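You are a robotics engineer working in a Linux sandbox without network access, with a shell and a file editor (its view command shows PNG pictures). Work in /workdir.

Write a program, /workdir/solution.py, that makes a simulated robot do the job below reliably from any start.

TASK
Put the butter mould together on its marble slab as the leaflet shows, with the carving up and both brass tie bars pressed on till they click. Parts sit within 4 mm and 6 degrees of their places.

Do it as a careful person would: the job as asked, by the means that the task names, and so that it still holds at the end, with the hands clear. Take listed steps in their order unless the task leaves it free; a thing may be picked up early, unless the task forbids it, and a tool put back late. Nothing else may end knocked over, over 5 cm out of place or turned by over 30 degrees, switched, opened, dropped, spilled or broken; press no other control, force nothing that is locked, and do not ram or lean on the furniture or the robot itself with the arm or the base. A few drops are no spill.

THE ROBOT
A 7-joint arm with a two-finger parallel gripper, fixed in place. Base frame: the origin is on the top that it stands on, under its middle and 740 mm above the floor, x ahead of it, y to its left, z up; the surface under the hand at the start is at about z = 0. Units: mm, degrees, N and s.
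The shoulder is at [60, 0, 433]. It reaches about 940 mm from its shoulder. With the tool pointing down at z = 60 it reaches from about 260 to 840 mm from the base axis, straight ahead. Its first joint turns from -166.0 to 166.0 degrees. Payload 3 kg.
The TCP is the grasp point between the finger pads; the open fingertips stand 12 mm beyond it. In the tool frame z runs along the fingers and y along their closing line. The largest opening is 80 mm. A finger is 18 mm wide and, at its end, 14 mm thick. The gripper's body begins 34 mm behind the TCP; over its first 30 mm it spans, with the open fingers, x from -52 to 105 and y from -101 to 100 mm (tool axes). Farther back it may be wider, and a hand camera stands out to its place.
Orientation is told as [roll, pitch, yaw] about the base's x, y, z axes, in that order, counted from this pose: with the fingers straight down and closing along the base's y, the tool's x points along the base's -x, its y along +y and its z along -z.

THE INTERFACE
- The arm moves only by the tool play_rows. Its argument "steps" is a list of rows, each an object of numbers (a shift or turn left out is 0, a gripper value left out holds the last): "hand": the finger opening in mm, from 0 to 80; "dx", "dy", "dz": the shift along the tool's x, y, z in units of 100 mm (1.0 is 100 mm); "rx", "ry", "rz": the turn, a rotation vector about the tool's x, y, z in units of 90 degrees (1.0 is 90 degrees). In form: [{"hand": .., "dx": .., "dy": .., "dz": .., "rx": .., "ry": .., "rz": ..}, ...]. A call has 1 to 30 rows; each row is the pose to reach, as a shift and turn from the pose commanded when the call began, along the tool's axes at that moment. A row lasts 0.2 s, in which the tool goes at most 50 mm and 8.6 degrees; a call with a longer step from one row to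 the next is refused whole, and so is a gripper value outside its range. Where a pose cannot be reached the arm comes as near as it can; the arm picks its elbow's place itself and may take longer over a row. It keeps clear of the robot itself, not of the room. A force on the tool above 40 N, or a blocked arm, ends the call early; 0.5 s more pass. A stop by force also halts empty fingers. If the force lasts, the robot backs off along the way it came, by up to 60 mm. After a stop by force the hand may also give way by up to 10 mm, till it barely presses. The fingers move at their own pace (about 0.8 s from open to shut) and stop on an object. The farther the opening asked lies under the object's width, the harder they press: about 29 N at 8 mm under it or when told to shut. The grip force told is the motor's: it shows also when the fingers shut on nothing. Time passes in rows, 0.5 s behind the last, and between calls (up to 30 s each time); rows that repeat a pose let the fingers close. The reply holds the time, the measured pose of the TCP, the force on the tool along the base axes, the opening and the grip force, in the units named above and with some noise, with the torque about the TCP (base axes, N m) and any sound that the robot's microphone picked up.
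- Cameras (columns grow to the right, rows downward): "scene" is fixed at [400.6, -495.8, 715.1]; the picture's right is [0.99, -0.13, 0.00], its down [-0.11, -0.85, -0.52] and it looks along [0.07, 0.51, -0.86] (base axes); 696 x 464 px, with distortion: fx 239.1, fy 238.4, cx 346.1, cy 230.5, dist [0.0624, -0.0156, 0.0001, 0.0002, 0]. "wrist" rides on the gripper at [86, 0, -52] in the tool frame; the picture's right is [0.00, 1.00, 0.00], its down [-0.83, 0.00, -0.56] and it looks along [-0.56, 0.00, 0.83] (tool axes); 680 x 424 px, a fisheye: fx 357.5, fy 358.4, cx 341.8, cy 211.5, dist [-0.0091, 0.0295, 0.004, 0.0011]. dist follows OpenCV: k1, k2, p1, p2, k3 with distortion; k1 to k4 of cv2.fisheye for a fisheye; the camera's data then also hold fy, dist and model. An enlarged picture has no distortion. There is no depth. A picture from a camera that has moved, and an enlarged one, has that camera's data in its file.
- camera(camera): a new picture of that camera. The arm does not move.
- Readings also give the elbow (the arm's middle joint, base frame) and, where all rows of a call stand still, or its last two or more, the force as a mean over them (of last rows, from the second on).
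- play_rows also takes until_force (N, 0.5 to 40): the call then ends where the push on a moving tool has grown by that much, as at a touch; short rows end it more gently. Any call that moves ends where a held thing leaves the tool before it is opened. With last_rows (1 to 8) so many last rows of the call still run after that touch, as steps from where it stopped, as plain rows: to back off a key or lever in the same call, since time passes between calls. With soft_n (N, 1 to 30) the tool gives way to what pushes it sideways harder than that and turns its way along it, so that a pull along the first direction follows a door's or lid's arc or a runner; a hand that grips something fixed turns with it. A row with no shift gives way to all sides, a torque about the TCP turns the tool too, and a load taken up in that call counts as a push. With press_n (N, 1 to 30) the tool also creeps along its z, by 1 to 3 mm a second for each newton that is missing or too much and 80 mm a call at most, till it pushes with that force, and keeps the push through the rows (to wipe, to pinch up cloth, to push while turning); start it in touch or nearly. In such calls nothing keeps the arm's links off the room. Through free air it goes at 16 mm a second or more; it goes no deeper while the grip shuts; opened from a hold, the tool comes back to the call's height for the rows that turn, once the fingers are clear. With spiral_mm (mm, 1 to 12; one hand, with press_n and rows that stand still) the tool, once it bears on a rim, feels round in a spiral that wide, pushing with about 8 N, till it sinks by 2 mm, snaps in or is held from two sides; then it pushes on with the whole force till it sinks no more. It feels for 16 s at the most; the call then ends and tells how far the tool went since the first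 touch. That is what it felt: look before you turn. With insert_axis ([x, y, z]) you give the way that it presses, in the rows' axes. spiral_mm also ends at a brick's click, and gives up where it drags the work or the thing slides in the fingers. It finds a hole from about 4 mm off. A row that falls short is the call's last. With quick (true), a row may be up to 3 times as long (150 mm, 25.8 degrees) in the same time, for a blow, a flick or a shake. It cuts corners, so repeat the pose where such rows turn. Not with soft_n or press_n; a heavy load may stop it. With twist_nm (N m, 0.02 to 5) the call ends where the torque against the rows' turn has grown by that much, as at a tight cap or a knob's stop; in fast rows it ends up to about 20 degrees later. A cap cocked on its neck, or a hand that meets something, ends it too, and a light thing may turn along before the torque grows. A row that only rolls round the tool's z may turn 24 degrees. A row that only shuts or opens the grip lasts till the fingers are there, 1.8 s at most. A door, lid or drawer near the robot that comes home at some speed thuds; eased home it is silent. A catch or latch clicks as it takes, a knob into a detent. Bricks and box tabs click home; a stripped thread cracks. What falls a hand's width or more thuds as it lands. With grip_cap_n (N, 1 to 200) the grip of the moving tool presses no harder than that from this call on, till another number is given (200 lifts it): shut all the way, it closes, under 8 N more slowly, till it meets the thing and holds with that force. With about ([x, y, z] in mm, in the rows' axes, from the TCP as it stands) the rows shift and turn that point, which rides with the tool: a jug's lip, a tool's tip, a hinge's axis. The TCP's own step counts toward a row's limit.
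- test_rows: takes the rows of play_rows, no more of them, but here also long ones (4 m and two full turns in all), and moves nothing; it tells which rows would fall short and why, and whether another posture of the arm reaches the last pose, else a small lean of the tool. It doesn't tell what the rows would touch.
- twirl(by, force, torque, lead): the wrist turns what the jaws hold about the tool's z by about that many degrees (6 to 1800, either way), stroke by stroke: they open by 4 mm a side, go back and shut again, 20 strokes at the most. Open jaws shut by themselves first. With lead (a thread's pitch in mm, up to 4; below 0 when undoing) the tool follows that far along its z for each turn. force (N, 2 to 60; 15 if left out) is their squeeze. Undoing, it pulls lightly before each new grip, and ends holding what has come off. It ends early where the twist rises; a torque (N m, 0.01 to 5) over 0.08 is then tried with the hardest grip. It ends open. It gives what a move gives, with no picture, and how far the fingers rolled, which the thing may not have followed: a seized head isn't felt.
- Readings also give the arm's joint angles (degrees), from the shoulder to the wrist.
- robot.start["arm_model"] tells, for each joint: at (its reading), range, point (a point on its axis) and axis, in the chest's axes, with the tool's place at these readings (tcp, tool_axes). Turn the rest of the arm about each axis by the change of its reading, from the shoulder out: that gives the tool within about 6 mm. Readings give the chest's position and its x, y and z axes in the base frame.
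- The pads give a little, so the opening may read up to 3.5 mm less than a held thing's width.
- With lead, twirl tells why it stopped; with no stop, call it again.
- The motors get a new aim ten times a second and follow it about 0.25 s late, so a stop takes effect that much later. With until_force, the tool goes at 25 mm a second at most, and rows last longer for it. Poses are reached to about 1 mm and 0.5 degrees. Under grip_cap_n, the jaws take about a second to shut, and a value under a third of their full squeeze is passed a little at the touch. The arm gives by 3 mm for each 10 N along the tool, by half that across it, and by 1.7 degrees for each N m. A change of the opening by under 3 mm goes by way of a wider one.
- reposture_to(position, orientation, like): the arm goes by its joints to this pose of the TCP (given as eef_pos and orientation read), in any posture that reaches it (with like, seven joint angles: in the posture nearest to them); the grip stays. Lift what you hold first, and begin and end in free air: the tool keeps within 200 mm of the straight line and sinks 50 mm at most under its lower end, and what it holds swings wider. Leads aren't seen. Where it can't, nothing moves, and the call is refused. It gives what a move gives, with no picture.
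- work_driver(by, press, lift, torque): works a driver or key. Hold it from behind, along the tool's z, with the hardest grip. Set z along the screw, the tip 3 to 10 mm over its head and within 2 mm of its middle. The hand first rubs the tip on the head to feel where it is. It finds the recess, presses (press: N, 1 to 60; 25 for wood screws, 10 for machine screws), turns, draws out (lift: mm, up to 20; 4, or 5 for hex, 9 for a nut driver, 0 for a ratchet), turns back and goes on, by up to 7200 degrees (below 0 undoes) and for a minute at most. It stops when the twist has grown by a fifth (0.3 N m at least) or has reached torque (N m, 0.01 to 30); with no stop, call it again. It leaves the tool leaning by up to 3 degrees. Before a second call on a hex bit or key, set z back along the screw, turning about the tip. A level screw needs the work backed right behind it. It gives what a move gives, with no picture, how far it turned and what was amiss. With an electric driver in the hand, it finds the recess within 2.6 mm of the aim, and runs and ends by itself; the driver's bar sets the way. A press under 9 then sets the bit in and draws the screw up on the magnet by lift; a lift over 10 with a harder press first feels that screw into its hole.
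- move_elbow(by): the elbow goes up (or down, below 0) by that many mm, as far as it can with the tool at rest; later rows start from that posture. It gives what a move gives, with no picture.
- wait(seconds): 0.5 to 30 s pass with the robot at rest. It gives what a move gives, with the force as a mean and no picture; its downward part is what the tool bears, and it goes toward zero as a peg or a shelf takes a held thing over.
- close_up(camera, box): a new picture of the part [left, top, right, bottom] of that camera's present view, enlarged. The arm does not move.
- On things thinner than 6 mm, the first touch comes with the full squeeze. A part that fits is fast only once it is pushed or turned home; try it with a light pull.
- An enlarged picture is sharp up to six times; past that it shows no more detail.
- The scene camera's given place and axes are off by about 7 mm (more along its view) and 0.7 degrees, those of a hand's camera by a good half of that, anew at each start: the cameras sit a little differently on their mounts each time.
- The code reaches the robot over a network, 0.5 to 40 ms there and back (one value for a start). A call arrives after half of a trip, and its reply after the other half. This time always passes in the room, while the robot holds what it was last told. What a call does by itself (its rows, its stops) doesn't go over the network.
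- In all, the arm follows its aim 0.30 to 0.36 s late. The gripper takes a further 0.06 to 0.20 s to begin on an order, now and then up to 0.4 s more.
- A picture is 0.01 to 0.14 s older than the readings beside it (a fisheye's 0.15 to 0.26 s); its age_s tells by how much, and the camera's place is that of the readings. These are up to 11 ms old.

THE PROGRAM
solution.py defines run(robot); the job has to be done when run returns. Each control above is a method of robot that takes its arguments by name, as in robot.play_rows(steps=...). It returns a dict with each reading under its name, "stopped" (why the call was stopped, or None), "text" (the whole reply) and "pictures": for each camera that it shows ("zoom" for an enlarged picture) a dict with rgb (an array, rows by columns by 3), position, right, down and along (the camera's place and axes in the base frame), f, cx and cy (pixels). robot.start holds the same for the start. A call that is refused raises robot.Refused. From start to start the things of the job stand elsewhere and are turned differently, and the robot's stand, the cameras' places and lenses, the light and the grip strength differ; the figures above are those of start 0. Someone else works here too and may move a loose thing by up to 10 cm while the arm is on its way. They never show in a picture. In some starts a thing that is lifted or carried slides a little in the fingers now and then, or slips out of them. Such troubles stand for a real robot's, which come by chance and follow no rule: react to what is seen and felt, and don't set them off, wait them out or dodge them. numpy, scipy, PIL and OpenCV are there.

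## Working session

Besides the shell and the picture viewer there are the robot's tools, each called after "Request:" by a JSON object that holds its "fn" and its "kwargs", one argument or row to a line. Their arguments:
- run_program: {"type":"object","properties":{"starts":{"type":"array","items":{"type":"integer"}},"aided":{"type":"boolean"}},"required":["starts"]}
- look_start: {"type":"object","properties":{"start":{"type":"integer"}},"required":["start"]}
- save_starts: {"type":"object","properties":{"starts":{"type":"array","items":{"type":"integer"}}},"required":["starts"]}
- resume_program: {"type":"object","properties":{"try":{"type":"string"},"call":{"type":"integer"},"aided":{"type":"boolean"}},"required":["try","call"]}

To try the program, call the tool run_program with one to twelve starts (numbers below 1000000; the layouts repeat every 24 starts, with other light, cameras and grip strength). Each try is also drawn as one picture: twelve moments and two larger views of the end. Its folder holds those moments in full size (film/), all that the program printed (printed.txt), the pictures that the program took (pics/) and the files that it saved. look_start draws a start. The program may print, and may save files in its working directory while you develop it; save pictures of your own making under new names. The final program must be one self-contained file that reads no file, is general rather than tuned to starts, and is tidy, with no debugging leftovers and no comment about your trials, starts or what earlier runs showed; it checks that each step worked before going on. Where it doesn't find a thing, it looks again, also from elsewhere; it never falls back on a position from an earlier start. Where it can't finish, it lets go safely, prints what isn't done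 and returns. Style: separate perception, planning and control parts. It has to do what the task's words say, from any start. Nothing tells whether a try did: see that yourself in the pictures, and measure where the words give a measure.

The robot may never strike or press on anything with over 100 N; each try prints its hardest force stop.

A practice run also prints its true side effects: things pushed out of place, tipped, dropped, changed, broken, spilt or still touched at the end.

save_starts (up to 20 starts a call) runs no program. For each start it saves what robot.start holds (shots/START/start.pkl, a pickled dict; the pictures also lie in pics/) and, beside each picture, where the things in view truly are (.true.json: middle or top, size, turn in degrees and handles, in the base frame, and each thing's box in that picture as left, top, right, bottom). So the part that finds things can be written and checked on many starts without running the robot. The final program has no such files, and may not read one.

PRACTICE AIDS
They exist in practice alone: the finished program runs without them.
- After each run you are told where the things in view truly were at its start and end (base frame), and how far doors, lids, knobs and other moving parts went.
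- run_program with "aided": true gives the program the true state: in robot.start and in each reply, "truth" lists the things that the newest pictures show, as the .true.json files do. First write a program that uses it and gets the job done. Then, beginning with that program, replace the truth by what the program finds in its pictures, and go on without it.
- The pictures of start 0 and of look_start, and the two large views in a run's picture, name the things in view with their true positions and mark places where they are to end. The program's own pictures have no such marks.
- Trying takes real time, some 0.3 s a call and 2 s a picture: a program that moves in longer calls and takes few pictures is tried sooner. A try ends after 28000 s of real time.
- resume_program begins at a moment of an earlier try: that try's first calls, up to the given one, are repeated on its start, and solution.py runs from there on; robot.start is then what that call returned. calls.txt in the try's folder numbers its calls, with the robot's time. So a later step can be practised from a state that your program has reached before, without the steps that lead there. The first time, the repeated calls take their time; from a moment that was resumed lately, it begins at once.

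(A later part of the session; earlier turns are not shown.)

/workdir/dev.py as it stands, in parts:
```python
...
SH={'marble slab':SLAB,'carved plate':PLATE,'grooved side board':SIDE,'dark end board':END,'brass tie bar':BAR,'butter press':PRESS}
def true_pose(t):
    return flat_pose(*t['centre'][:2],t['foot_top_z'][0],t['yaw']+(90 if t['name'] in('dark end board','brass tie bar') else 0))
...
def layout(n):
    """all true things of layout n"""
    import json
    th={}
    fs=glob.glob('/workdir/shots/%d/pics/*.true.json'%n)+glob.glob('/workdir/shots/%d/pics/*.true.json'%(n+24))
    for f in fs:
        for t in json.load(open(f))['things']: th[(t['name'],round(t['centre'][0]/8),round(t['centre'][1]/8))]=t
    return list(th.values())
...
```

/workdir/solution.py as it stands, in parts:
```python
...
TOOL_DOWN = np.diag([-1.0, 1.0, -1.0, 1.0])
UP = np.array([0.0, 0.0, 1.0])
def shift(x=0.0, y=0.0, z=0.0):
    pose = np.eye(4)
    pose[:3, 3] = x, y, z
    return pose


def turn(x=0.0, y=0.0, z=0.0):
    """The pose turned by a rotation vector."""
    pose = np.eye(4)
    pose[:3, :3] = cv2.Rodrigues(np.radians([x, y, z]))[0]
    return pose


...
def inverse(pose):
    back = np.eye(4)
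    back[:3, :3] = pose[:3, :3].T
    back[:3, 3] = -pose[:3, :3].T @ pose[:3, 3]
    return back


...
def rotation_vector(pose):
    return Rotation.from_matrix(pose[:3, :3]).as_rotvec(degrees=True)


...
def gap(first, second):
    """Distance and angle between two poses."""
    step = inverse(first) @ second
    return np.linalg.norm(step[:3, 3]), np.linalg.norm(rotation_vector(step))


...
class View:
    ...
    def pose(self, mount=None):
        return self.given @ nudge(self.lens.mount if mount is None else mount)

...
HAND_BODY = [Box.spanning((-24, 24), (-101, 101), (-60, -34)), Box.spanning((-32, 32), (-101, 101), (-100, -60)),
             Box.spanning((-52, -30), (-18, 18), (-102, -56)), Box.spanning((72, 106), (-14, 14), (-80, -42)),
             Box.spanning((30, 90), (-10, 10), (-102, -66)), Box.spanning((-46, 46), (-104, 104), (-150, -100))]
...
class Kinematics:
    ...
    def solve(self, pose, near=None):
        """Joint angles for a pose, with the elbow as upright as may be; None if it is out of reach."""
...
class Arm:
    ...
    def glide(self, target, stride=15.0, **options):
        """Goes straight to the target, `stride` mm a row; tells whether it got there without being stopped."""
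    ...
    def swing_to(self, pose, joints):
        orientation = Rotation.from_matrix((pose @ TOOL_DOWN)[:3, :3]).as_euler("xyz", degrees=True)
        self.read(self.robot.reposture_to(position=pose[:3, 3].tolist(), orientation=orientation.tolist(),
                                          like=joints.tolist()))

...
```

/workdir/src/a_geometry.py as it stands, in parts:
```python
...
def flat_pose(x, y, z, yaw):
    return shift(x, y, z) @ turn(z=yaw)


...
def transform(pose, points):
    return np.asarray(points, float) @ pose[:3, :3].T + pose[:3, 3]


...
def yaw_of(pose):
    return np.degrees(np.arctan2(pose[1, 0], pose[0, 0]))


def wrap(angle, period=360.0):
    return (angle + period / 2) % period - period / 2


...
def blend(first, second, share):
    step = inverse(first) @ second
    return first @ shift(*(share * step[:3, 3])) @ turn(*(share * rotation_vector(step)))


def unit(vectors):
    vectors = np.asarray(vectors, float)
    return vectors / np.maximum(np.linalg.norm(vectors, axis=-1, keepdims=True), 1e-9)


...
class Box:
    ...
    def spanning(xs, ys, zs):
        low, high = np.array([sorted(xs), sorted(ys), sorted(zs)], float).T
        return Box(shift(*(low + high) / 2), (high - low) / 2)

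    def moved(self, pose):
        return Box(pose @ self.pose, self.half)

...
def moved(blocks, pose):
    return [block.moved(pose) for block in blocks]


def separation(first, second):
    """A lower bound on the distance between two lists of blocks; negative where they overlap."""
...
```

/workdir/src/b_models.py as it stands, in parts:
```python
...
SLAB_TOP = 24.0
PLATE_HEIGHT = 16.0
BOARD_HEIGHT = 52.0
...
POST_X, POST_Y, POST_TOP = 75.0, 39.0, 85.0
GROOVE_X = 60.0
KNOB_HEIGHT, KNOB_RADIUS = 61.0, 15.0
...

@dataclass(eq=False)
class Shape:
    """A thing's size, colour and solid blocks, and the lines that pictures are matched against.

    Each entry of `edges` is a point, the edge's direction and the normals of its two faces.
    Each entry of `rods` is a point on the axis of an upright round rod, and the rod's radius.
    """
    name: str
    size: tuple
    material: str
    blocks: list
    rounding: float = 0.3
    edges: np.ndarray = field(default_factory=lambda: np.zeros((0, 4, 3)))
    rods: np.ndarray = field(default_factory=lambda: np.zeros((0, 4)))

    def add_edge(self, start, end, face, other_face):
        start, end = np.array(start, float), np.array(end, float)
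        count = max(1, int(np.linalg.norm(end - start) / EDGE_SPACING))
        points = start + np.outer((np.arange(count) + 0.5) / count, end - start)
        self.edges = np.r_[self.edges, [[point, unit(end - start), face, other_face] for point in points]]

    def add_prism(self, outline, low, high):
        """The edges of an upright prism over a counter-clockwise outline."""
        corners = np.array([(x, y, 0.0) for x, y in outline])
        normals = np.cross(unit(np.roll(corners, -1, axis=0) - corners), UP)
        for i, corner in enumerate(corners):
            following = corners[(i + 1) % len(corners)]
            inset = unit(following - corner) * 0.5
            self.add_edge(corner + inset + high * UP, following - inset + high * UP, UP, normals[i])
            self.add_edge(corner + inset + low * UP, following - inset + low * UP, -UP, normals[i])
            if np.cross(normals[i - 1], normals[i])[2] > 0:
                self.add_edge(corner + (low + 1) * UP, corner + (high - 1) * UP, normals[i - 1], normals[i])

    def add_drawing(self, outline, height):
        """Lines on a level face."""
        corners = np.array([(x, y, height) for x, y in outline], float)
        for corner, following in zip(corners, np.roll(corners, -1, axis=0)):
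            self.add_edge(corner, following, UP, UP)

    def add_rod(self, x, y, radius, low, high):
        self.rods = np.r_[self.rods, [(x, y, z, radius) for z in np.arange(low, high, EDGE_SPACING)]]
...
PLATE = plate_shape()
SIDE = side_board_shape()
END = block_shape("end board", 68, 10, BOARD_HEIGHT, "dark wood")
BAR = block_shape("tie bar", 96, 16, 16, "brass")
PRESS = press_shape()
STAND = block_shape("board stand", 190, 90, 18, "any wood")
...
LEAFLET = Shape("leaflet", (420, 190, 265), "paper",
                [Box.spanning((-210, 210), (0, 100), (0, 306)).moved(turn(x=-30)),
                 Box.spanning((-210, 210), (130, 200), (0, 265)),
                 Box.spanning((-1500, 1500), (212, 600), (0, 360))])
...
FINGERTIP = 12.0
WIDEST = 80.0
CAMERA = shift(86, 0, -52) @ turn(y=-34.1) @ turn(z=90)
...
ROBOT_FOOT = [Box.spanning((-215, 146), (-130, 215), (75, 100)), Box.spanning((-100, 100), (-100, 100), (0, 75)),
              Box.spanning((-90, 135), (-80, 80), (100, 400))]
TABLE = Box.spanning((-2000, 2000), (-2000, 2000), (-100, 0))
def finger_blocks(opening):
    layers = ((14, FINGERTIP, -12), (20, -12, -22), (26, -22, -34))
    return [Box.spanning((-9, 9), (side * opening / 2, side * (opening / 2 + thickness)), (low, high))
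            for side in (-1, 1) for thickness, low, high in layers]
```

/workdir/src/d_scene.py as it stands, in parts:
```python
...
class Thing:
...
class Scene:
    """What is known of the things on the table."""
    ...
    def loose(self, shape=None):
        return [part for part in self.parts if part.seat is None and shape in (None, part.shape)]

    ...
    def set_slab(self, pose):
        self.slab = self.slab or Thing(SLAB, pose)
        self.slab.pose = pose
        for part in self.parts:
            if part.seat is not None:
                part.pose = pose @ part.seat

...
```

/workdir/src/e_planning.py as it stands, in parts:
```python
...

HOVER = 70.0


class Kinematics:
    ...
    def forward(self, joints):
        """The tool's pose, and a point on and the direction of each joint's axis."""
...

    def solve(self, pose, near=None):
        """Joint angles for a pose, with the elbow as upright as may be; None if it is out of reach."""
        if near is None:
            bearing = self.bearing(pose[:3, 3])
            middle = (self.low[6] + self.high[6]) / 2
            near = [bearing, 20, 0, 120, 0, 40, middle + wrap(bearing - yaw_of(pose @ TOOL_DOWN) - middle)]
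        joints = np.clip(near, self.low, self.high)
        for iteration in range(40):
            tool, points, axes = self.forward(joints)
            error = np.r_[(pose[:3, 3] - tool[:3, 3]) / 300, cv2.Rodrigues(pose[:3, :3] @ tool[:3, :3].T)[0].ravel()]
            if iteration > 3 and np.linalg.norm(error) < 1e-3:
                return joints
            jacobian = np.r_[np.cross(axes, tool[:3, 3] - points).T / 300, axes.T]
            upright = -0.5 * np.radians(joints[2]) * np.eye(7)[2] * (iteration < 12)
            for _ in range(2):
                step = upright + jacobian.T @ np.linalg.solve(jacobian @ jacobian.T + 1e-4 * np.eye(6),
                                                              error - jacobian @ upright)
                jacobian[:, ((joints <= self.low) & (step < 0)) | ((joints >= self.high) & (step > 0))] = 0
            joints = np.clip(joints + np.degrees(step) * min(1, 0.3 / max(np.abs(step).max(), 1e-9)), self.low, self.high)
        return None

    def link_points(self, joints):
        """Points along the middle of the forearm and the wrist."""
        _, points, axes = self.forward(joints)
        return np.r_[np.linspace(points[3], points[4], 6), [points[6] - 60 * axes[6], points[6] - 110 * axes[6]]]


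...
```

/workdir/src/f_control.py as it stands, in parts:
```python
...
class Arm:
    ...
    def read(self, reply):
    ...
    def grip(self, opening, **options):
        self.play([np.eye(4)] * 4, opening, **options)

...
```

```bash
cd /workdir && cat > probe1.py <<'EOF'

import pickle,re
def run(robot):
    arm=Arm(robot); K=arm.kinematics
    arm.glide(shift(z=400-arm.pose[2,3])@arm.pose,40)
    def rows(ps):
        out=[]
        for p in ps:
            s=inverse(arm.pose)@p; out.append(dict(zip(("dx","dy","dz","rx","ry","rz"),np.r_[s[:3,3]/100,rotation_vector(s)/90].tolist())))
        return out
    res=[]
    for b in (-80,-40,0,50):
        for ry in (0,45,90,135,180):
            def at(r,z,tilt=0): return shift(60,0,0)@turn(z=b)@shift(r,0,z)@turn(y=tilt)@turn(z=ry)@TOOL_DOWN
            p=at(420,400); q=K.solve(p)
            if q is None: continue
            arm.swing_to(p,q)
            for tilt in (0,20,40):
                for z in ((15,65,125,190) if tilt==0 else (20,90)):
                    if tilt and ry in (45,135) or (tilt and ry==90 and (z<50 or tilt>20)): continue
                    d=robot.test_rows(steps=rows([at(420,z,tilt),at(60,z,tilt)]))
                    res.append((b,ry,tilt,z,d.get('would fall short'),d['text']))
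    pickle.dump(res,open('probe.pkl','wb')); print(res[0]); print(res[-1])
EOF
cat src/*.py probe1.py > solution.py
```

```text
(no output)
```

Request:
{"fn": "run_program", "kwargs": {
  "starts": [9],
  "aided": true
}}

```text
start 9: the program ran to its end; ended at 52 s after 137 calls; force stops 0; side effects: none; picture: runs/014_start9/film.png
truly, at the start (base frame, mm): marble slab middle [407.0, 115.0, 43.0], turned -136.0 degrees; carved plate middle [334.0, -92.0, 8.0], turned -175.0 degrees; grooved side board middle [775.0, 316.0, 26.0], turned -56.0 degrees; dark end board middle [649.0, 184.0, 32.0], turned -114.0 degrees; grooved side board middle [551.0, 287.0, 26.0], turned -153.0 degrees; dark end board middle [630.0, 144.0, 32.0], turned -114.0 degrees; butter press middle [313.0, -278.0, 37.0], turned -154.0 degrees; brass tie bar middle [231.0, -188.0, 8.0], turned 143.0 degrees; brass tie bar middle [89.0, -252.0, 8.0], turned 39.0 degrees; board stand middle [660.0, 209.0, 9.0], turned -114.0 degrees; butter mould leaflet middle [614.0, -113.0, 133.0], turned -136.0 degrees
truly, at the end (base frame, mm): marble slab middle [407.0, 115.0, 43.0], turned -136.0 degrees; carved plate middle [334.0, -92.0, 8.0], turned -175.0 degrees; grooved side board middle [775.0, 316.0, 26.0], turned -56.0 degrees; dark end board middle [649.0, 184.0, 32.0], turned -114.0 degrees; grooved side board middle [551.0, 287.0, 26.0], turned -153.0 degrees; dark end board middle [630.0, 144.0, 32.0], turned -114.0 degrees; butter press middle [313.0, -278.0, 37.0], turned -154.0 degrees; brass tie bar middle [231.0, -188.0, 8.0], turned 143.0 degrees; brass tie bar middle [89.0, -252.0, 8.0], turned 39.0 degrees
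(-80, 0, 0, 15, "row 2 (row 2: the arm would meet the robot's body; short by 186.0 mm and 0.0 degrees; no clear posture reaches the last pose from here)", "would fall short: row 2 (row 2: the arm would meet the robot's body; short by 186.0 mm and 0.0 degrees; no clear posture reaches the last pose from here)")
(50, 180, 40, 90, "row 2 (row 2: the arm would meet the robot's body; short by 158.0 mm and 0.0 degrees; no clear posture reaches the last pose from here)", "would fall short: row 2 (row 2: the arm would meet the robot's body; short by 158.0 mm and 0.0 degrees; no clear posture reaches the last pose from here)")
```

```bash
cd /workdir && cat > dev_probe.py <<'EOF'
from dev import *
import re,collections
res=pickle.load(open('runs/014_start9/probe.pkl','rb')); K=Kinematics(pickle.load(open('shots/9/start.pkl','rb')))
rows=collections.OrderedDict()
for b,ry,tilt,z,w,t in res:
    m=re.search(r'row (\d): ([^;]*); short by ([\d.]+)',t); r=60+float(m[3])
    p=shift(60,0,0)@turn(z=b)@shift(r,0,z)@turn(y=tilt)@turn(z=ry)@TOOL_DOWN
    H=moved(HAND_BODY,p); wr=transform(p,[0,0,-207])
    q=K.solve(p)
    rows.setdefault((b,ry),[]).append('%s%d/%d:r%d p%d c%d w%d%s'%('' if 'body' in m[2] and m[1]=='2' else '*',tilt,z,r,separation(H,ROBOT_FOOT[:1]),separation(H,ROBOT_FOOT[2:]),np.hypot(wr[0]-60,wr[1]),' X' if q is None else ''))
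for k,v in rows.items(): print(k,' | '.join(v))
print(set(re.search(r'row (\d): ([^;]*);',t)[2] for *_,t in res))
EOF
python3 dev_probe.py
```

```text
(-80, 0) 0/15:r246 p5 c55 w246 X | 0/65:r195 p7 c5 w195 X | *0/125:r211 p59 c20 w211 X | *0/190:r257 p124 c66 w257 X | 20/20:r209 p-7 c39 w279 | 20/90:r168 p33 c0 w238 | 40/20:r130 p-1 c-7 w263 | 40/90:r158 p36 c19 w291
(-80, 45) *0/15:r233 p-1 c37 w233 X | 0/65:r225 p-1 c30 w225 X | 0/125:r157 p59 c-36 w157 | *0/190:r257 p124 c61 w257 X
(-80, 90) *0/15:r237 p-1 c42 w236 X | 0/65:r230 p0 c36 w230 | 0/125:r192 p59 c-1 w192 X | *0/190:r257 p124 c62 w257 X | 20/90:r191 p43 c21 w261
(-80, 135) 0/15:r205 p-12 c24 w204 X | *0/65:r213 p2 c32 w213 X | 0/125:r163 p59 c-16 w163 | *0/190:r257 p124 c75 w257 X
(-80, 180) 0/15:r193 p5 c55 w192 X | 0/65:r161 p0 c23 w160 X | 0/125:r144 p59 c6 w144 X | *0/190:r294 p127 c155 w294 | 20/20:r170 p5 c55 w240 | *20/90:r172 p34 c57 w242 X | 40/20:r149 p9 c59 w282 | 40/90:r158 p36 c68 w291
(-40, 0) *0/15:r235 p3 c20 w234 X | *0/65:r213 p7 c-1 w212 X | *0/125:r211 p59 c-3 w210 X | *0/190:r256 p124 c41 w255 X | 20/20:r199 p-7 c6 w269 | 20/90:r172 p32 c-17 w242 | 40/20:r135 p-1 c-22 w268 | 40/90:r165 p36 c1 w298
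(-40, 45) 0/15:r212 p-1 c32 w211 X | 0/65:r163 p6 c-5 w163 X | 0/125:r164 p59 c-4 w163 | *0/190:r256 p124 c66 w255 X
(-40, 90) *0/15:r235 p-3 c22 w234 X | 0/65:r223 p0 c10 w223 X | *0/125:r211 p59 c-1 w210 X | *0/190:r256 p124 c43 w255 X | 20/90:r178 p38 c-14 w248
(-40, 135) *0/15:r235 p-2 c33 w234 X | 0/65:r223 p0 c25 w223 X | 0/125:r154 p59 c-23 w154 X | *0/190:r257 p124 c49 w256 X
(-40, 180) 0/15:r181 p0 c20 w180 X | 0/65:r167 p-1 c6 w167 X | 0/125:r148 p59 c-12 w148 X | *0/190:r294 p124 c133 w293 | 20/20:r163 p4 c26 w233 | *20/90:r172 p32 c33 w242 | 40/20:r141 p4 c28 w274 | 40/90:r165 p36 c52 w298
(0, 0) 0/15:r197 p5 c16 w197 X | *0/65:r213 p21 c32 w213 X | *0/125:r210 p67 c29 w210 X | *0/190:r256 p132 c75 w256 X | 20/20:r170 p-1 c10 w240 | 20/90:r178 p64 c17 w248 | 40/20:r139 p14 c9 w272 | 40/90:r142 p62 c12 w275
(0, 45) 0/15:r174 p-6 c-7 w174 X | 0/65:r165 p-1 c-16 w165 X | 0/125:r168 p59 c-13 w168 | *0/190:r256 p124 c74 w256 X
(0, 90) 0/15:r195 p8 c16 w195 X | *0/65:r213 p26 c34 w213 X | *0/125:r211 p59 c32 w211 X | *0/190:r256 p124 c77 w256 X | 20/90:r182 p57 c23 w252
(0, 135) 0/15:r170 p-10 c-11 w170 X | 0/65:r164 p-1 c-17 w164 X | 0/125:r160 p59 c-21 w160 | *0/190:r257 p124 c75 w257 X
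(0, 180) 0/15:r148 p10 c21 w148 X | 0/65:r152 p21 c25 w152 X | 0/125:r154 p59 c27 w154 X | *0/190:r293 p155 c166 w293 X | 20/20:r124 p8 c21 w194 | 20/90:r150 p53 c45 w220 | 40/20:r101 p11 c22 w234 | 40/90:r113 p43 c34 w246
(50, 0) 0/15:r260 p2 c44 w260 | 0/65:r237 p0 c21 w237 | 0/125:r211 p59 c-4 w211 X | *0/190:r257 p124 c41 w257 X | 20/20:r225 p-6 c30 w295 | 20/90:r215 p22 c20 w285 | 40/20:r203 p-2 c39 w336 | 40/90:r216 p23 c52 w349
(50, 45) 0/15:r295 p3 c91 w295 | 0/65:r285 p-1 c83 w285 | 0/125:r166 p59 c-7 w166 | *0/190:r257 p124 c61 w257 X
(50, 90) 0/15:r256 p-10 c42 w256 | 0/65:r248 p0 c34 w248 | 0/125:r205 p59 c-8 w205 X | *0/190:r257 p124 c43 w257 X | 20/90:r203 p35 c10 w273
(50, 135) *0/15:r233 p10 c37 w233 X | 0/65:r174 p-1 c-4 w174 X | 0/125:r168 p59 c-8 w168 | *0/190:r257 p124 c54 w257 X
(50, 180) 0/15:r247 p-4 c85 w247 X | 0/65:r239 p0 c77 w239 | 0/125:r157 p59 c-4 w157 X | *0/190:r293 p124 c131 w293 X | 20/20:r225 p-4 c85 w295 | 20/90:r216 p23 c76 w286 | 40/20:r206 p0 c92 w339 | 40/90:r218 p25 c104 w351
{'joint 4, 7 at its end (1 is at the shoulder)', "the arm would meet the robot's body", 'joint 4, 6 at its end (1 is at the shoulder)', 'joint 6 at its end (1 is at the shoulder)', 'joint 4 at its end (1 is at the shoulder)'}
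```

```bash
cd /workdir && python3 - <<'EOF'
s=open('/workdir/src/b_models.py').read()
s=s.replace("Box.spanning((-90, 135), (-80, 80), (100, 400))]","Box.spanning((-100, 148), (-95, 95), (100, 400))]")
open('/workdir/src/b_models.py','w').write(s)
s=open('/workdir/src/e_planning.py').read()
i=s.index("@dataclass\nclass Grasp")
s=s[:i]+'''@dataclass
class Handling:
    """How a kind of part may be held, where it belongs, and from how high its seat is entered."""
    width: float
    opening: float
    heights: tuple
    offsets: tuple
    entry: float
    seats: list
    yaws: tuple = (0, 180)
    rolls: tuple = (0,)


def either_way(xs, z, yaw):
    return [flat_pose(x, 0, z, yaw + flip) for x in xs for flip in (0, 180)]


LEANS = (0, 4, -4, 8, -8, 12, -12, 16, -16, 20, -20, 24, -24)
HANDLING = {
    PLATE: Handling(58, 76, (15,), (0, 15, -15, 30, -30), 7, either_way([0], SLAB_TOP, 0)),
    SIDE: Handling(18, 34, (38, 48), (12, -12, 30, -30, 42, -42, 74, -74), POST_TOP - SLAB_TOP,
                   [flat_pose(0, -POST_Y, SLAB_TOP, 0), flat_pose(0, POST_Y, SLAB_TOP, 180)], rolls=LEANS),
    END: Handling(10, 26, (40, 46, 52), (0, 12, -12), BOARD_HEIGHT,
                  either_way([-GROOVE_X, GROOVE_X], SLAB_TOP, 90), rolls=LEANS),
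    BAR: Handling(16, 36, (15,), (0, 12, -12, 24, -24), POST_TOP - SLAB_TOP - BOARD_HEIGHT,
                  either_way([-POST_X, POST_X], SLAB_TOP + BOARD_HEIGHT, 90)),
    PRESS: Handling(30, 52, (KNOB_HEIGHT,), (0,), BOARD_HEIGHT,
                    either_way([0], SLAB_TOP + PLATE_HEIGHT, 0), yaws=tuple(range(0, 360, 45))),
}


@dataclass
class Grasp:
    """`pick` is the tool's pose as the fingers close, `grip` its pose in the part's frame once the part hangs."""
    part: Thing
    pick: np.ndarray
    grip: np.ndarray
    opening: float
    awkwardness: float


def camera_pose(target, distance, yaw, pitch):
    """The tool's pose at which the camera has the target in the part of its picture that the fingers leave free."""
    aim = CAMERA @ turn(x=8) @ shift(z=distance)
    heading = turn(z=yaw) @ turn(y=pitch) @ TOOL_DOWN
    return shift(*target) @ heading @ shift(*-aim[:3, 3])


class Planner:
    """Chooses poses and ways for the hand that keep clear of the scene and of the robot itself."""

    def __init__(self, kinematics, scene):
        self.kinematics = kinematics
        self.scene = scene

    @staticmethod
    def fits(pose, opening, obstacles, margin, load=()):
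        """Whether the hand, and what it carries, keeps clear of the obstacles and off the table."""
        fingers, body = moved(finger_blocks(opening), pose), moved(HAND_BODY, pose)
        return (separation(body, obstacles + ROBOT_FOOT + [TABLE]) > margin + 2 and separation(fingers, [TABLE]) > 1
                and separation(fingers + moved(load, pose), obstacles + ROBOT_FOOT) > margin)

    def links_clear(self, joints, obstacles):
        points = self.kinematics.link_points(joints)
        return all(block.distance(points).min() > Kinematics.LINK_RADIUS for block in obstacles)

    def posture(self, pose, obstacles, near=None):
        joints = self.kinematics.solve(pose, near)
        usable = joints is not None and abs(joints[2]) < 25 and self.links_clear(joints, obstacles)
        return joints if usable else None

    def roomy_posture(self, pose, obstacles, near=None):
        """A posture far enough from the robot's own body to swing into and out of; None if there is none."""
        if separation(moved(HAND_BODY, pose), ROBOT_FOOT) < 35:
            return None
        joints = self.posture(pose, obstacles, near)
        return joints if joints is not None and joints[3] < 169 and abs(joints[2]) < 12 else None

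    def can_pass(self, poses, opening, obstacles, margin, load=()):
        """Whether the hand can go through these neighbouring poses without a change of posture."""
        if not all(self.fits(pose, opening, obstacles, margin, load) for pose in poses):
            return False
        joints = None
        for pose in poses:
            joints = self.posture(pose, obstacles, joints)
            if joints is None:
                return False
        return True

    def can_glide(self, start, end, opening, obstacles, load=()):
        distance, angle = gap(start, end)
        shares = np.linspace(0, 1, int(max(distance / 25, angle / 10)) + 2)[1:]
        return self.can_pass([blend(start, end, share) for share in shares], opening, obstacles, 1.0, load)

    def outward(self, pose):
        return unit((pose[:3, 3] - self.kinematics.shoulder) * (1, 1, 0))

    def landing(self, pose, opening, obstacles, load=()):
        """The nearest roomy pose from which the hand can glide to this one; None if there is none."""
        if self.roomy_posture(pose, obstacles) is not None:
            return pose
        moves = itertools.product((0, 25, 50, 80, 110, 150, 200), (0, 25, 50, 90))
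        for out, up in sorted(moves, key=sum)[1:]:
            landing = shift(*(out * self.outward(pose) + up * UP)) @ pose
            if (self.roomy_posture(landing, obstacles) is not None
                    and self.can_glide(pose, landing, opening, obstacles, load)):
                return landing
        return None

    # ---- grasps

    def grasps(self, part, limit=None):
        """The grasps that the hand can reach and lift with, the plainest first."""
        handling, obstacles = HANDLING[part.shape], self.scene.obstacles(part)
        pitches = (0, 10, -10, 20, -20, 30, -30, 40, -40)
        wrist_turn = self.kinematics.bearing(part.pose[:3, 3]) - yaw_of(part.pose) + 45
        reach = np.linalg.norm((part.pose[:3, 3] - self.kinematics.shoulder)[:2])
        rolls = handling.rolls if reach > 700 else (0,)

        def awkwardness(option):
            height, offset, yaw, pitch, roll = option
            best_offset = -handling.offsets[0] * np.cos(np.radians(yaw))
            return (abs(offset - best_offset) / 3 + abs(pitch) + 3 * abs(roll) + (height - handling.heights[0])
                    + abs(wrap(wrist_turn - yaw)) / 60)

        options = itertools.product(handling.heights, handling.offsets, handling.yaws, pitches, rolls)
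        for option in sorted(options, key=awkwardness)[:limit]:
            height, offset, yaw, pitch, roll = option
            rise = 9 * abs(np.sin(np.radians(pitch))) * (height < 2 * FINGERTIP)
            centre = shift(offset, 0, height + rise) @ turn(z=yaw)
            pick = part.pose @ centre @ turn(x=roll) @ turn(y=pitch) @ TOOL_DOWN
            opening = min(WIDEST, handling.opening + 0.4 * abs(roll))
            path = [pick, pick @ shift(z=-HOVER / 2), pick @ shift(z=-HOVER), shift(z=HOVER) @ pick]
            if self.kinematics.may_reach(pick) and self.can_pass(path, opening, obstacles, 2.0):
                yield Grasp(part, pick, centre @ turn(y=pitch) @ TOOL_DOWN, opening, awkwardness(option))

    def can_set(self, part, grip, place, entry):
        """Whether a part held so can be lowered to a place, and the hand be drawn away again."""
        obstacles, opening = self.scene.obstacles(part), HANDLING[part.shape].width + RELEASE
        path = [shift(z=height) @ place @ grip for height in np.linspace(0, entry + LOOK_HEIGHT, 4)]
        return self.can_pass(path, opening, obstacles, 0.5)

    def seat_for(self, part, grip):
        """A free seat that the part can be put into with this grip; None if there is none."""
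        handling, slab = HANDLING[part.shape], self.scene.slab.pose
        taken = [other.seat[:3, 3] for other in self.scene.parts if other.seat is not None]
        free = [seat for seat in handling.seats if not any(np.allclose(seat[:3, 3], spot) for spot in taken)]

        def wrist_turn(seat):
            tool = slab @ seat @ grip
            return abs(wrap(self.kinematics.bearing(tool[:3, 3]) - yaw_of(tool @ TOOL_DOWN) + 45))

        free.sort(key=lambda seat: (-round(np.linalg.norm((slab @ seat)[:2, 3])) * -1, wrist_turn(seat)))
        return next((seat for seat in free if self.can_set(part, grip, slab @ seat, handling.entry)), None)

    def grasp_for_seat(self, part):
        """The plainest grasp with which the part can also be put in; None if there is none."""
        grasps = itertools.islice(self.grasps(part), 40)
        return next((grasp for grasp in grasps if self.seat_for(part, grasp.grip) is not None), None)

    def pull(self, part):
        """For a flat part that lies too near something: where to press on it, and the shift that frees it."""
        obstacles = self.scene.obstacles(part)
        heading = self.kinematics.bearing(part.pose[:3, 3])
        for distance, swerve in itertools.product((30, 50, 70, 100, 130), (0, 30, -30, 60, -60, 90, -90)):
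            step = shift(*(distance * turn(z=heading + swerve)[:3, 0]))
            sweep = [moved(part.shape.blocks, blend(part.pose, step @ part.pose, share)) for share in (0.4, 0.7, 1.1)]
            if min(separation(blocks, obstacles) for blocks in sweep) < 8:
                continue
            start, part.pose = part.pose, blend(part.pose, step @ part.pose, 0.8)
            freed = any(self.seat_for(part, grasp.grip) is not None for grasp in self.grasps(part, limit=12))
            part.pose = start
            touch = self.touch_pose(part, obstacles, step) if freed else None
            if touch is not None:
                return touch, step
        return None

    def touch_pose(self, part, obstacles, step=np.eye(4), offsets=(0, 15, -15, 30, -30)):
        """The tool's pose with its shut fingertips on top of a part, from where it can go on by `step`."""
        heading = self.kinematics.bearing(part.pose[:3, 3])
        options = itertools.product(offsets, (0, 12, 24, 36), range(0, 360, 30))
        for offset, lean, yaw in sorted(options, key=lambda o: abs(o[0]) + o[1] + abs(wrap(o[2] - 45)) / 30):
            spot = transform(part.pose, (offset, 0, part.shape.size[2]))
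            touch = turn(z=heading) @ turn(y=lean) @ turn(z=yaw) @ TOOL_DOWN
            tip = finger_blocks(0)[0].moved(touch).corners(), finger_blocks(0)[3].moved(touch).corners()
            corners = np.concatenate(tip)
            touch[:3, 3] = spot - corners[corners[:, 2] < corners[:, 2].min() + 1].mean(axis=0)
            path = [shift(z=40) @ touch, touch, step @ touch, shift(z=40) @ step @ touch]
            if self.can_pass(path, 0, obstacles, 2.0):
                return touch
        return None

    def parking(self, part, grip, near):
        """A free, roomy place on the table where a held part can be put down; None if there is none."""
        obstacles = self.scene.obstacles(part) + ROBOT_FOOT
        bearings = self.kinematics.bearing(self.scene.slab.pose[:3, 3]) + np.arange(-90, 91, 8)
        spots = [self.kinematics.shoulder * (1, 1, 0) + radius * turn(z=bearing)[:3, 0]
                 for radius in range(320, 700, 45) for bearing in bearings]
        for spot in sorted(spots, key=lambda spot: np.linalg.norm(spot[:2] - near[:2, 3])):
            for swing in (0, 45, -45, 90):
                place = flat_pose(*spot, yaw_of(near) + swing)
                if (separation(moved(part.shape.blocks, place), obstacles) > 35 and self.scene.is_table(place)
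                        and self.can_set(part, grip, place, 20)):
                    return place
        return None

    # ---- viewpoints

    def survey_poses(self, twist):
        """Two arcs of high views over the whole table; a different `twist` looks from elsewhere."""
        arcs = ((380, 32, (-75, -25, 25, 75)), (470, 8, (88, 53, 18, -18, -53, -88)))
        for radius, pitch, bearings in arcs:
            for bearing in np.array(bearings) + twist:
                eye = self.kinematics.shoulder * (1, 1, 0) + radius * turn(z=bearing)[:3, 0] + 500 * UP
                yield shift(*eye) @ turn(z=bearing + 2 * twist) @ turn(y=pitch) @ TOOL_DOWN @ shift(*-CAMERA[:3, 3])

    def viewpoint(self, target, distance, yaws, pitch, opening, obstacles, load=()):
        """A roomy pose that looks at the target about as asked, from one of the headings `yaws`."""
        options = itertools.product(yaws, (0, 25, -25, 50, -50, 90, -90), (0, 15, -15, -30), (1.0, 1.3, 1.7))
        for yaw, swerve, nod, farther in sorted(options, key=lambda o: abs(o[1]) / 2 + abs(o[2]) + 60 * o[3]):
            pose = camera_pose(target, distance * farther, yaw + swerve, pitch + nod)
            if (self.kinematics.may_reach(pose) and self.fits(pose, opening, obstacles, 25, load)
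                    and pose[2, 3] > 130 and self.roomy_posture(pose, obstacles) is not None):
                return pose
        return None

    # ---- routes

    def routes(self, start, goal, opening, obstacles, load=()):
        """Lists of postures that lead from the joint angles `start` to the pose `goal`, the lowest way first."""
        end = self.posture(goal, obstacles)
        if end is None:
            return
        here = self.kinematics.forward(start)[0]

        def raised(pose, height):
            if pose[2, 3] < height - 20:
                for out in (0, 50, -50, 100, -100, 150):
                    lifted = shift(*(out * self.outward(pose) + (height - pose[2, 3]) * UP)) @ pose
                    joints = self.roomy_posture(lifted, obstacles)
                    if joints is not None:
                        return [joints]
            return []

        for height in (0, 180, 240, 320, 420, 500):
            postures = [start] + raised(here, height) + raised(goal, height) + [end]
            legs = list(zip(postures, postures[1:]))
            if all(self.sweep_clear(first, second, opening, obstacles, load) for first, second in legs):
                yield [stop for first, second in legs for stop in self.stops(first, second)]

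    @staticmethod
    def stops(first, second):
        """Cuts a long swing into legs, so that the arm keeps to the way that was checked."""
        legs = int(np.ceil(np.abs((second - first) / (55, 45, 60, 65, 80, 70, 170)).max() + 1e-6))
        return list(np.linspace(first, second, legs + 1)[1:])

    def sweep_clear(self, first, second, opening, obstacles, load):
        ends = [self.kinematics.forward(joints)[0] for joints in (first, second)]
        count = int(np.abs((second - first) / (2.5, 2.5, 4, 3, 8, 8, 12)).max()) + 2
        for joints in np.linspace(first, second, count + 1)[1:-1]:
            pose = self.kinematics.forward(joints)[0]
            travelled = min(gap(pose, end)[0] for end in ends)
            low = min(block.corners()[:, 2].min() for block in moved(finger_blocks(opening) + list(load), pose))
            if not (low > min(CRUISE, 0.6 * travelled) and self.links_clear(joints, obstacles)
                    and self.fits(pose, opening, obstacles, min(20.0, 0.15 * travelled), load)):
                return False
        return True
'''
s=s.replace("HOVER = 70.0\n","""HOVER = 70.0            # how far before a part the hand stops for its last look
LOOK_HEIGHT = 45.0      # how far above its entry a part is held for the first look at its seat
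CRUISE = 90.0           # nothing loose stands as high as this
RELEASE = 10.0          # how much wider than a part the fingers open to let it go
""")
s=s.replace('''    def solve(self, pose, near=None):''','''    def may_reach(self, pose):
        """A quick test that rules out poses that are much too far away."""
        wrist = transform(pose, (0, 0, -207)) - self.shoulder
        along = wrist @ pose[:3, 2]
        return np.hypot(along, np.linalg.norm(wrist - along * pose[:3, 2]) - 88) < 722

    def solve(self, pose, near=None):''')
s=s.replace("free.sort(key=lambda seat: (-round(np.linalg.norm((slab @ seat)[:2, 3])) * -1, wrist_turn(seat)))","free.sort(key=lambda seat: (round(np.linalg.norm((slab @ seat)[:2, 3])), wrist_turn(seat)))")
open('/workdir/src/e_planning.py','w').write(s)
EOF
cat > dev_plan.py <<'EOF'
from dev import *
import json
def true_scene(n):
    th=layout(n)
    for f in glob.glob('runs/0*_start%d/survey.pkl'%n): th+= [t for w in pickle.load(open(f,'rb'))[0] for t in w['truth']]
    sc=Scene(); seen=[]
    for t in th:
        if any(u['name']==t['name'] and np.linalg.norm(np.subtract(u['centre'],t['centre']))<10 for u in seen): continue
        seen.append(t); T=true_pose(t)
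        if 'slab' in t['name']: sc.set_slab(T)
        elif 'leaflet' in t['name']: sc.leaflet=Thing(LEAFLET,T@shift(y=-97))
        elif 'stand' in t['name']: sc.stand=Thing(STAND,T)
        else: sc.parts.append(Thing(SH[t['name']],T))
    return sc
if __name__=='__main__':
  K=Kinematics(pickle.load(open('shots/9/start.pkl','rb')))
  for n in (map(int,sys.argv[1:]) if sys.argv[1:] else range(24)):
    sc=true_scene(n); P=Planner(K,sc); out=[]; t0=time.time()
    for shape in (PLATE,SIDE,SIDE,END,END,BAR,BAR,PRESS):
        if not sc.loose(shape): out.append('--'); continue
        gs=[g for g in map(P.grasp_for_seat,sc.loose(shape)) if g]; note=''
        if not gs:
            part=sc.loose(shape)[0]; anyg=next(P.grasps(part),None); pl=P.pull(part) if shape in(PLATE,BAR) else None
            note='[any %s pull %s]'%(anyg is not None,None if pl is None else (int(np.linalg.norm(pl[1][:3,3])),int(np.degrees(np.arccos(-pl[0][2,2])))))
            if pl: part.pose=pl[1]@part.pose; gs=[g for g in [P.grasp_for_seat(part)] if g]
        if not gs: out.append('!!FAIL '+shape.name+note); part=sc.loose(shape)[0]; part.seat=[s for s in HANDLING[shape].seats if not any(p.seat is not None and np.allclose(p.seat[:3,3],s[:3,3]) for p in sc.parts)][0]; sc.set_slab(sc.slab.pose); continue
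        g=min(gs,key=lambda g:g.awkwardness); seat=P.seat_for(g.part,g.grip)
        ob=sc.obstacles(g.part)
        l1=P.landing(g.pick@shift(z=-HOVER),g.opening,sc.obstacles()); load=moved(shape.blocks,inverse(g.grip))
        l2=P.landing(shift(z=HOVER)@g.pick,HANDLING[shape].width,ob,load)
        l3=P.landing(shift(z=HANDLING[shape].entry+LOOK_HEIGHT)@sc.slab.pose@seat@g.grip,HANDLING[shape].width,ob,load)
        if any(l is None for l in(l1,l2,l3)): note+='!!landing%s'%[l is not None for l in(l1,l2,l3)]
        elif next(P.routes(P.posture(l2,ob),l3,HANDLING[shape].width,ob,load),None) is None: note+='!!route'
        pitch=np.degrees(np.arcsin(g.grip[0,2])); roll=gap(g.part.pose@g.grip,g.pick)[1]
        out.append(note+('ok' if g.awkwardness<4 else '%s(o%d h%d p%d r%d)'%(shape.name[:4],g.grip[0,3],g.grip[2,3],round(pitch),round(roll))))
        g.part.seat=seat; sc.set_slab(sc.slab.pose)
    print(n,'' if sc.leaflet else 'noleaf','%.0fs'%(time.time()-t0),' '.join(out),flush=True)
EOF
python3 dev_plan.py
```

```text
0  7s carv(o0 h19 p30 r0) ok side(o-12 h38 p-20 r0) ok end (o0 h40 p10 r0) ok tie (o12 h15 p0 r0) butt(o0 h61 p0 r0)
1  6s !!FAIL carved plate[any False pull None] ok ok ok !!FAIL end board[any True pull None] ok !!routetie (o0 h18 p20 r0) ok
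2  4s ok ok side(o30 h48 p0 r12) ok end (o0 h52 p0 r0) ok ok ok
3  2s ok ok side(o-12 h48 p0 r0) ok end (o0 h52 p0 r0) tie (o0 h16 p-10 r0) tie (o24 h16 p-10 r0) ok
4  7s !!landing[True, True, False]carv(o0 h16 p-10 r0) ok !!FAIL side board[any True pull None] ok ok !!routeok !!landing[True, False, True]tie (o0 h16 p-10 r0) butt(o0 h61 p7 r0)
5 noleaf 3s carv(o-15 h16 p10 r0) ok side(o-12 h38 p0 r8) ok ok ok tie (o24 h19 p-30 r0) ok
6  7s ok ok side(o30 h38 p-10 r0) ok end (o0 h40 p20 r0) ok tie (o12 h18 p-20 r0) butt(o0 h61 p10 r0)
7  3s !!landing[False, False, True]carv(o-15 h16 p10 r0) ok side(o30 h38 p-10 r0) ok ok ok ok ok
8 noleaf 3s ok ok side(o30 h38 p-10 r8) ok end (o12 h40 p0 r0) ok ok ok
9  3s ok ok ok ok ok tie (o-12 h15 p0 r0) !!landing[False, False, True]tie (o-24 h16 p10 r0) ok
10  4s !!FAIL carved plate[any False pull None] ok side(o30 h38 p0 r0) ok end (o0 h52 p0 r0) ok !!landing[False, False, True]tie (o0 h16 p-10 r0) ok
11  4s !!FAIL carved plate[any False pull None] ok side(o74 h38 p0 r24) ok ok ok ok ok
12  5s carv(o0 h19 p30 r0) ok side(o12 h38 p-10 r8) ok end (o0 h40 p10 r0) ok tie (o24 h15 p0 r0) ok
13 noleaf 3s ok ok side(o30 h38 p0 r0) ok ok ok !!landing[False, False, True]tie (o24 h16 p-10 r0) ok
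14  3s carv(o0 h18 p20 r0) ok side(o12 h38 p0 r8) ok ok tie (o-24 h16 p10 r0) !!FAIL tie bar[any False pull None] butt(o0 h61 p0 r0)
15  2s ok ok ok ok end (o-12 h40 p10 r0) ok tie (o0 h16 p-10 r0) ok
16  2s ok ok ok ok ok tie (o0 h16 p10 r0) tie (o-12 h18 p20 r0) ok
17  3s carv(o-30 h16 p10 r0) ok !!landing[True, True, False]ok ok ok ok tie (o0 h16 p10 r0) ok
18 noleaf 3s ok side(o30 h38 p0 r0) side(o74 h38 p-20 r0) ok ok ok tie (o24 h18 p-20 r0) ok
19  3s !!FAIL carved plate[any False pull None] ok ok ok ok ok tie (o-24 h18 p20 r0) ok
20  17s [any True pull (50, 11)]carv(o15 h15 p0 r0) side(o-30 h38 p0 r0) !!FAIL side board[any True pull None] end (o12 h40 p0 r0) !!FAIL end board[any True pull None] ok tie (o12 h18 p-20 r0) butt(o0 h61 p-14 r0)
21  4s [any False pull (29, 0)]ok ok side(o74 h38 p-10 r4) ok ok tie (o-24 h15 p0 r0) tie (o-24 h20 p40 r0) ok
22  4s carv(o-15 h16 p10 r0) ok side(o-74 h38 p0 r4) ok end (o0 h52 p0 r0) ok !!landing[True, False, True]tie (o0 h16 p-10 r0) ok
23 noleaf 4s ok ok side(o-12 h48 p0 r0) ok ok ok tie (o0 h16 p10 r0) ok
```

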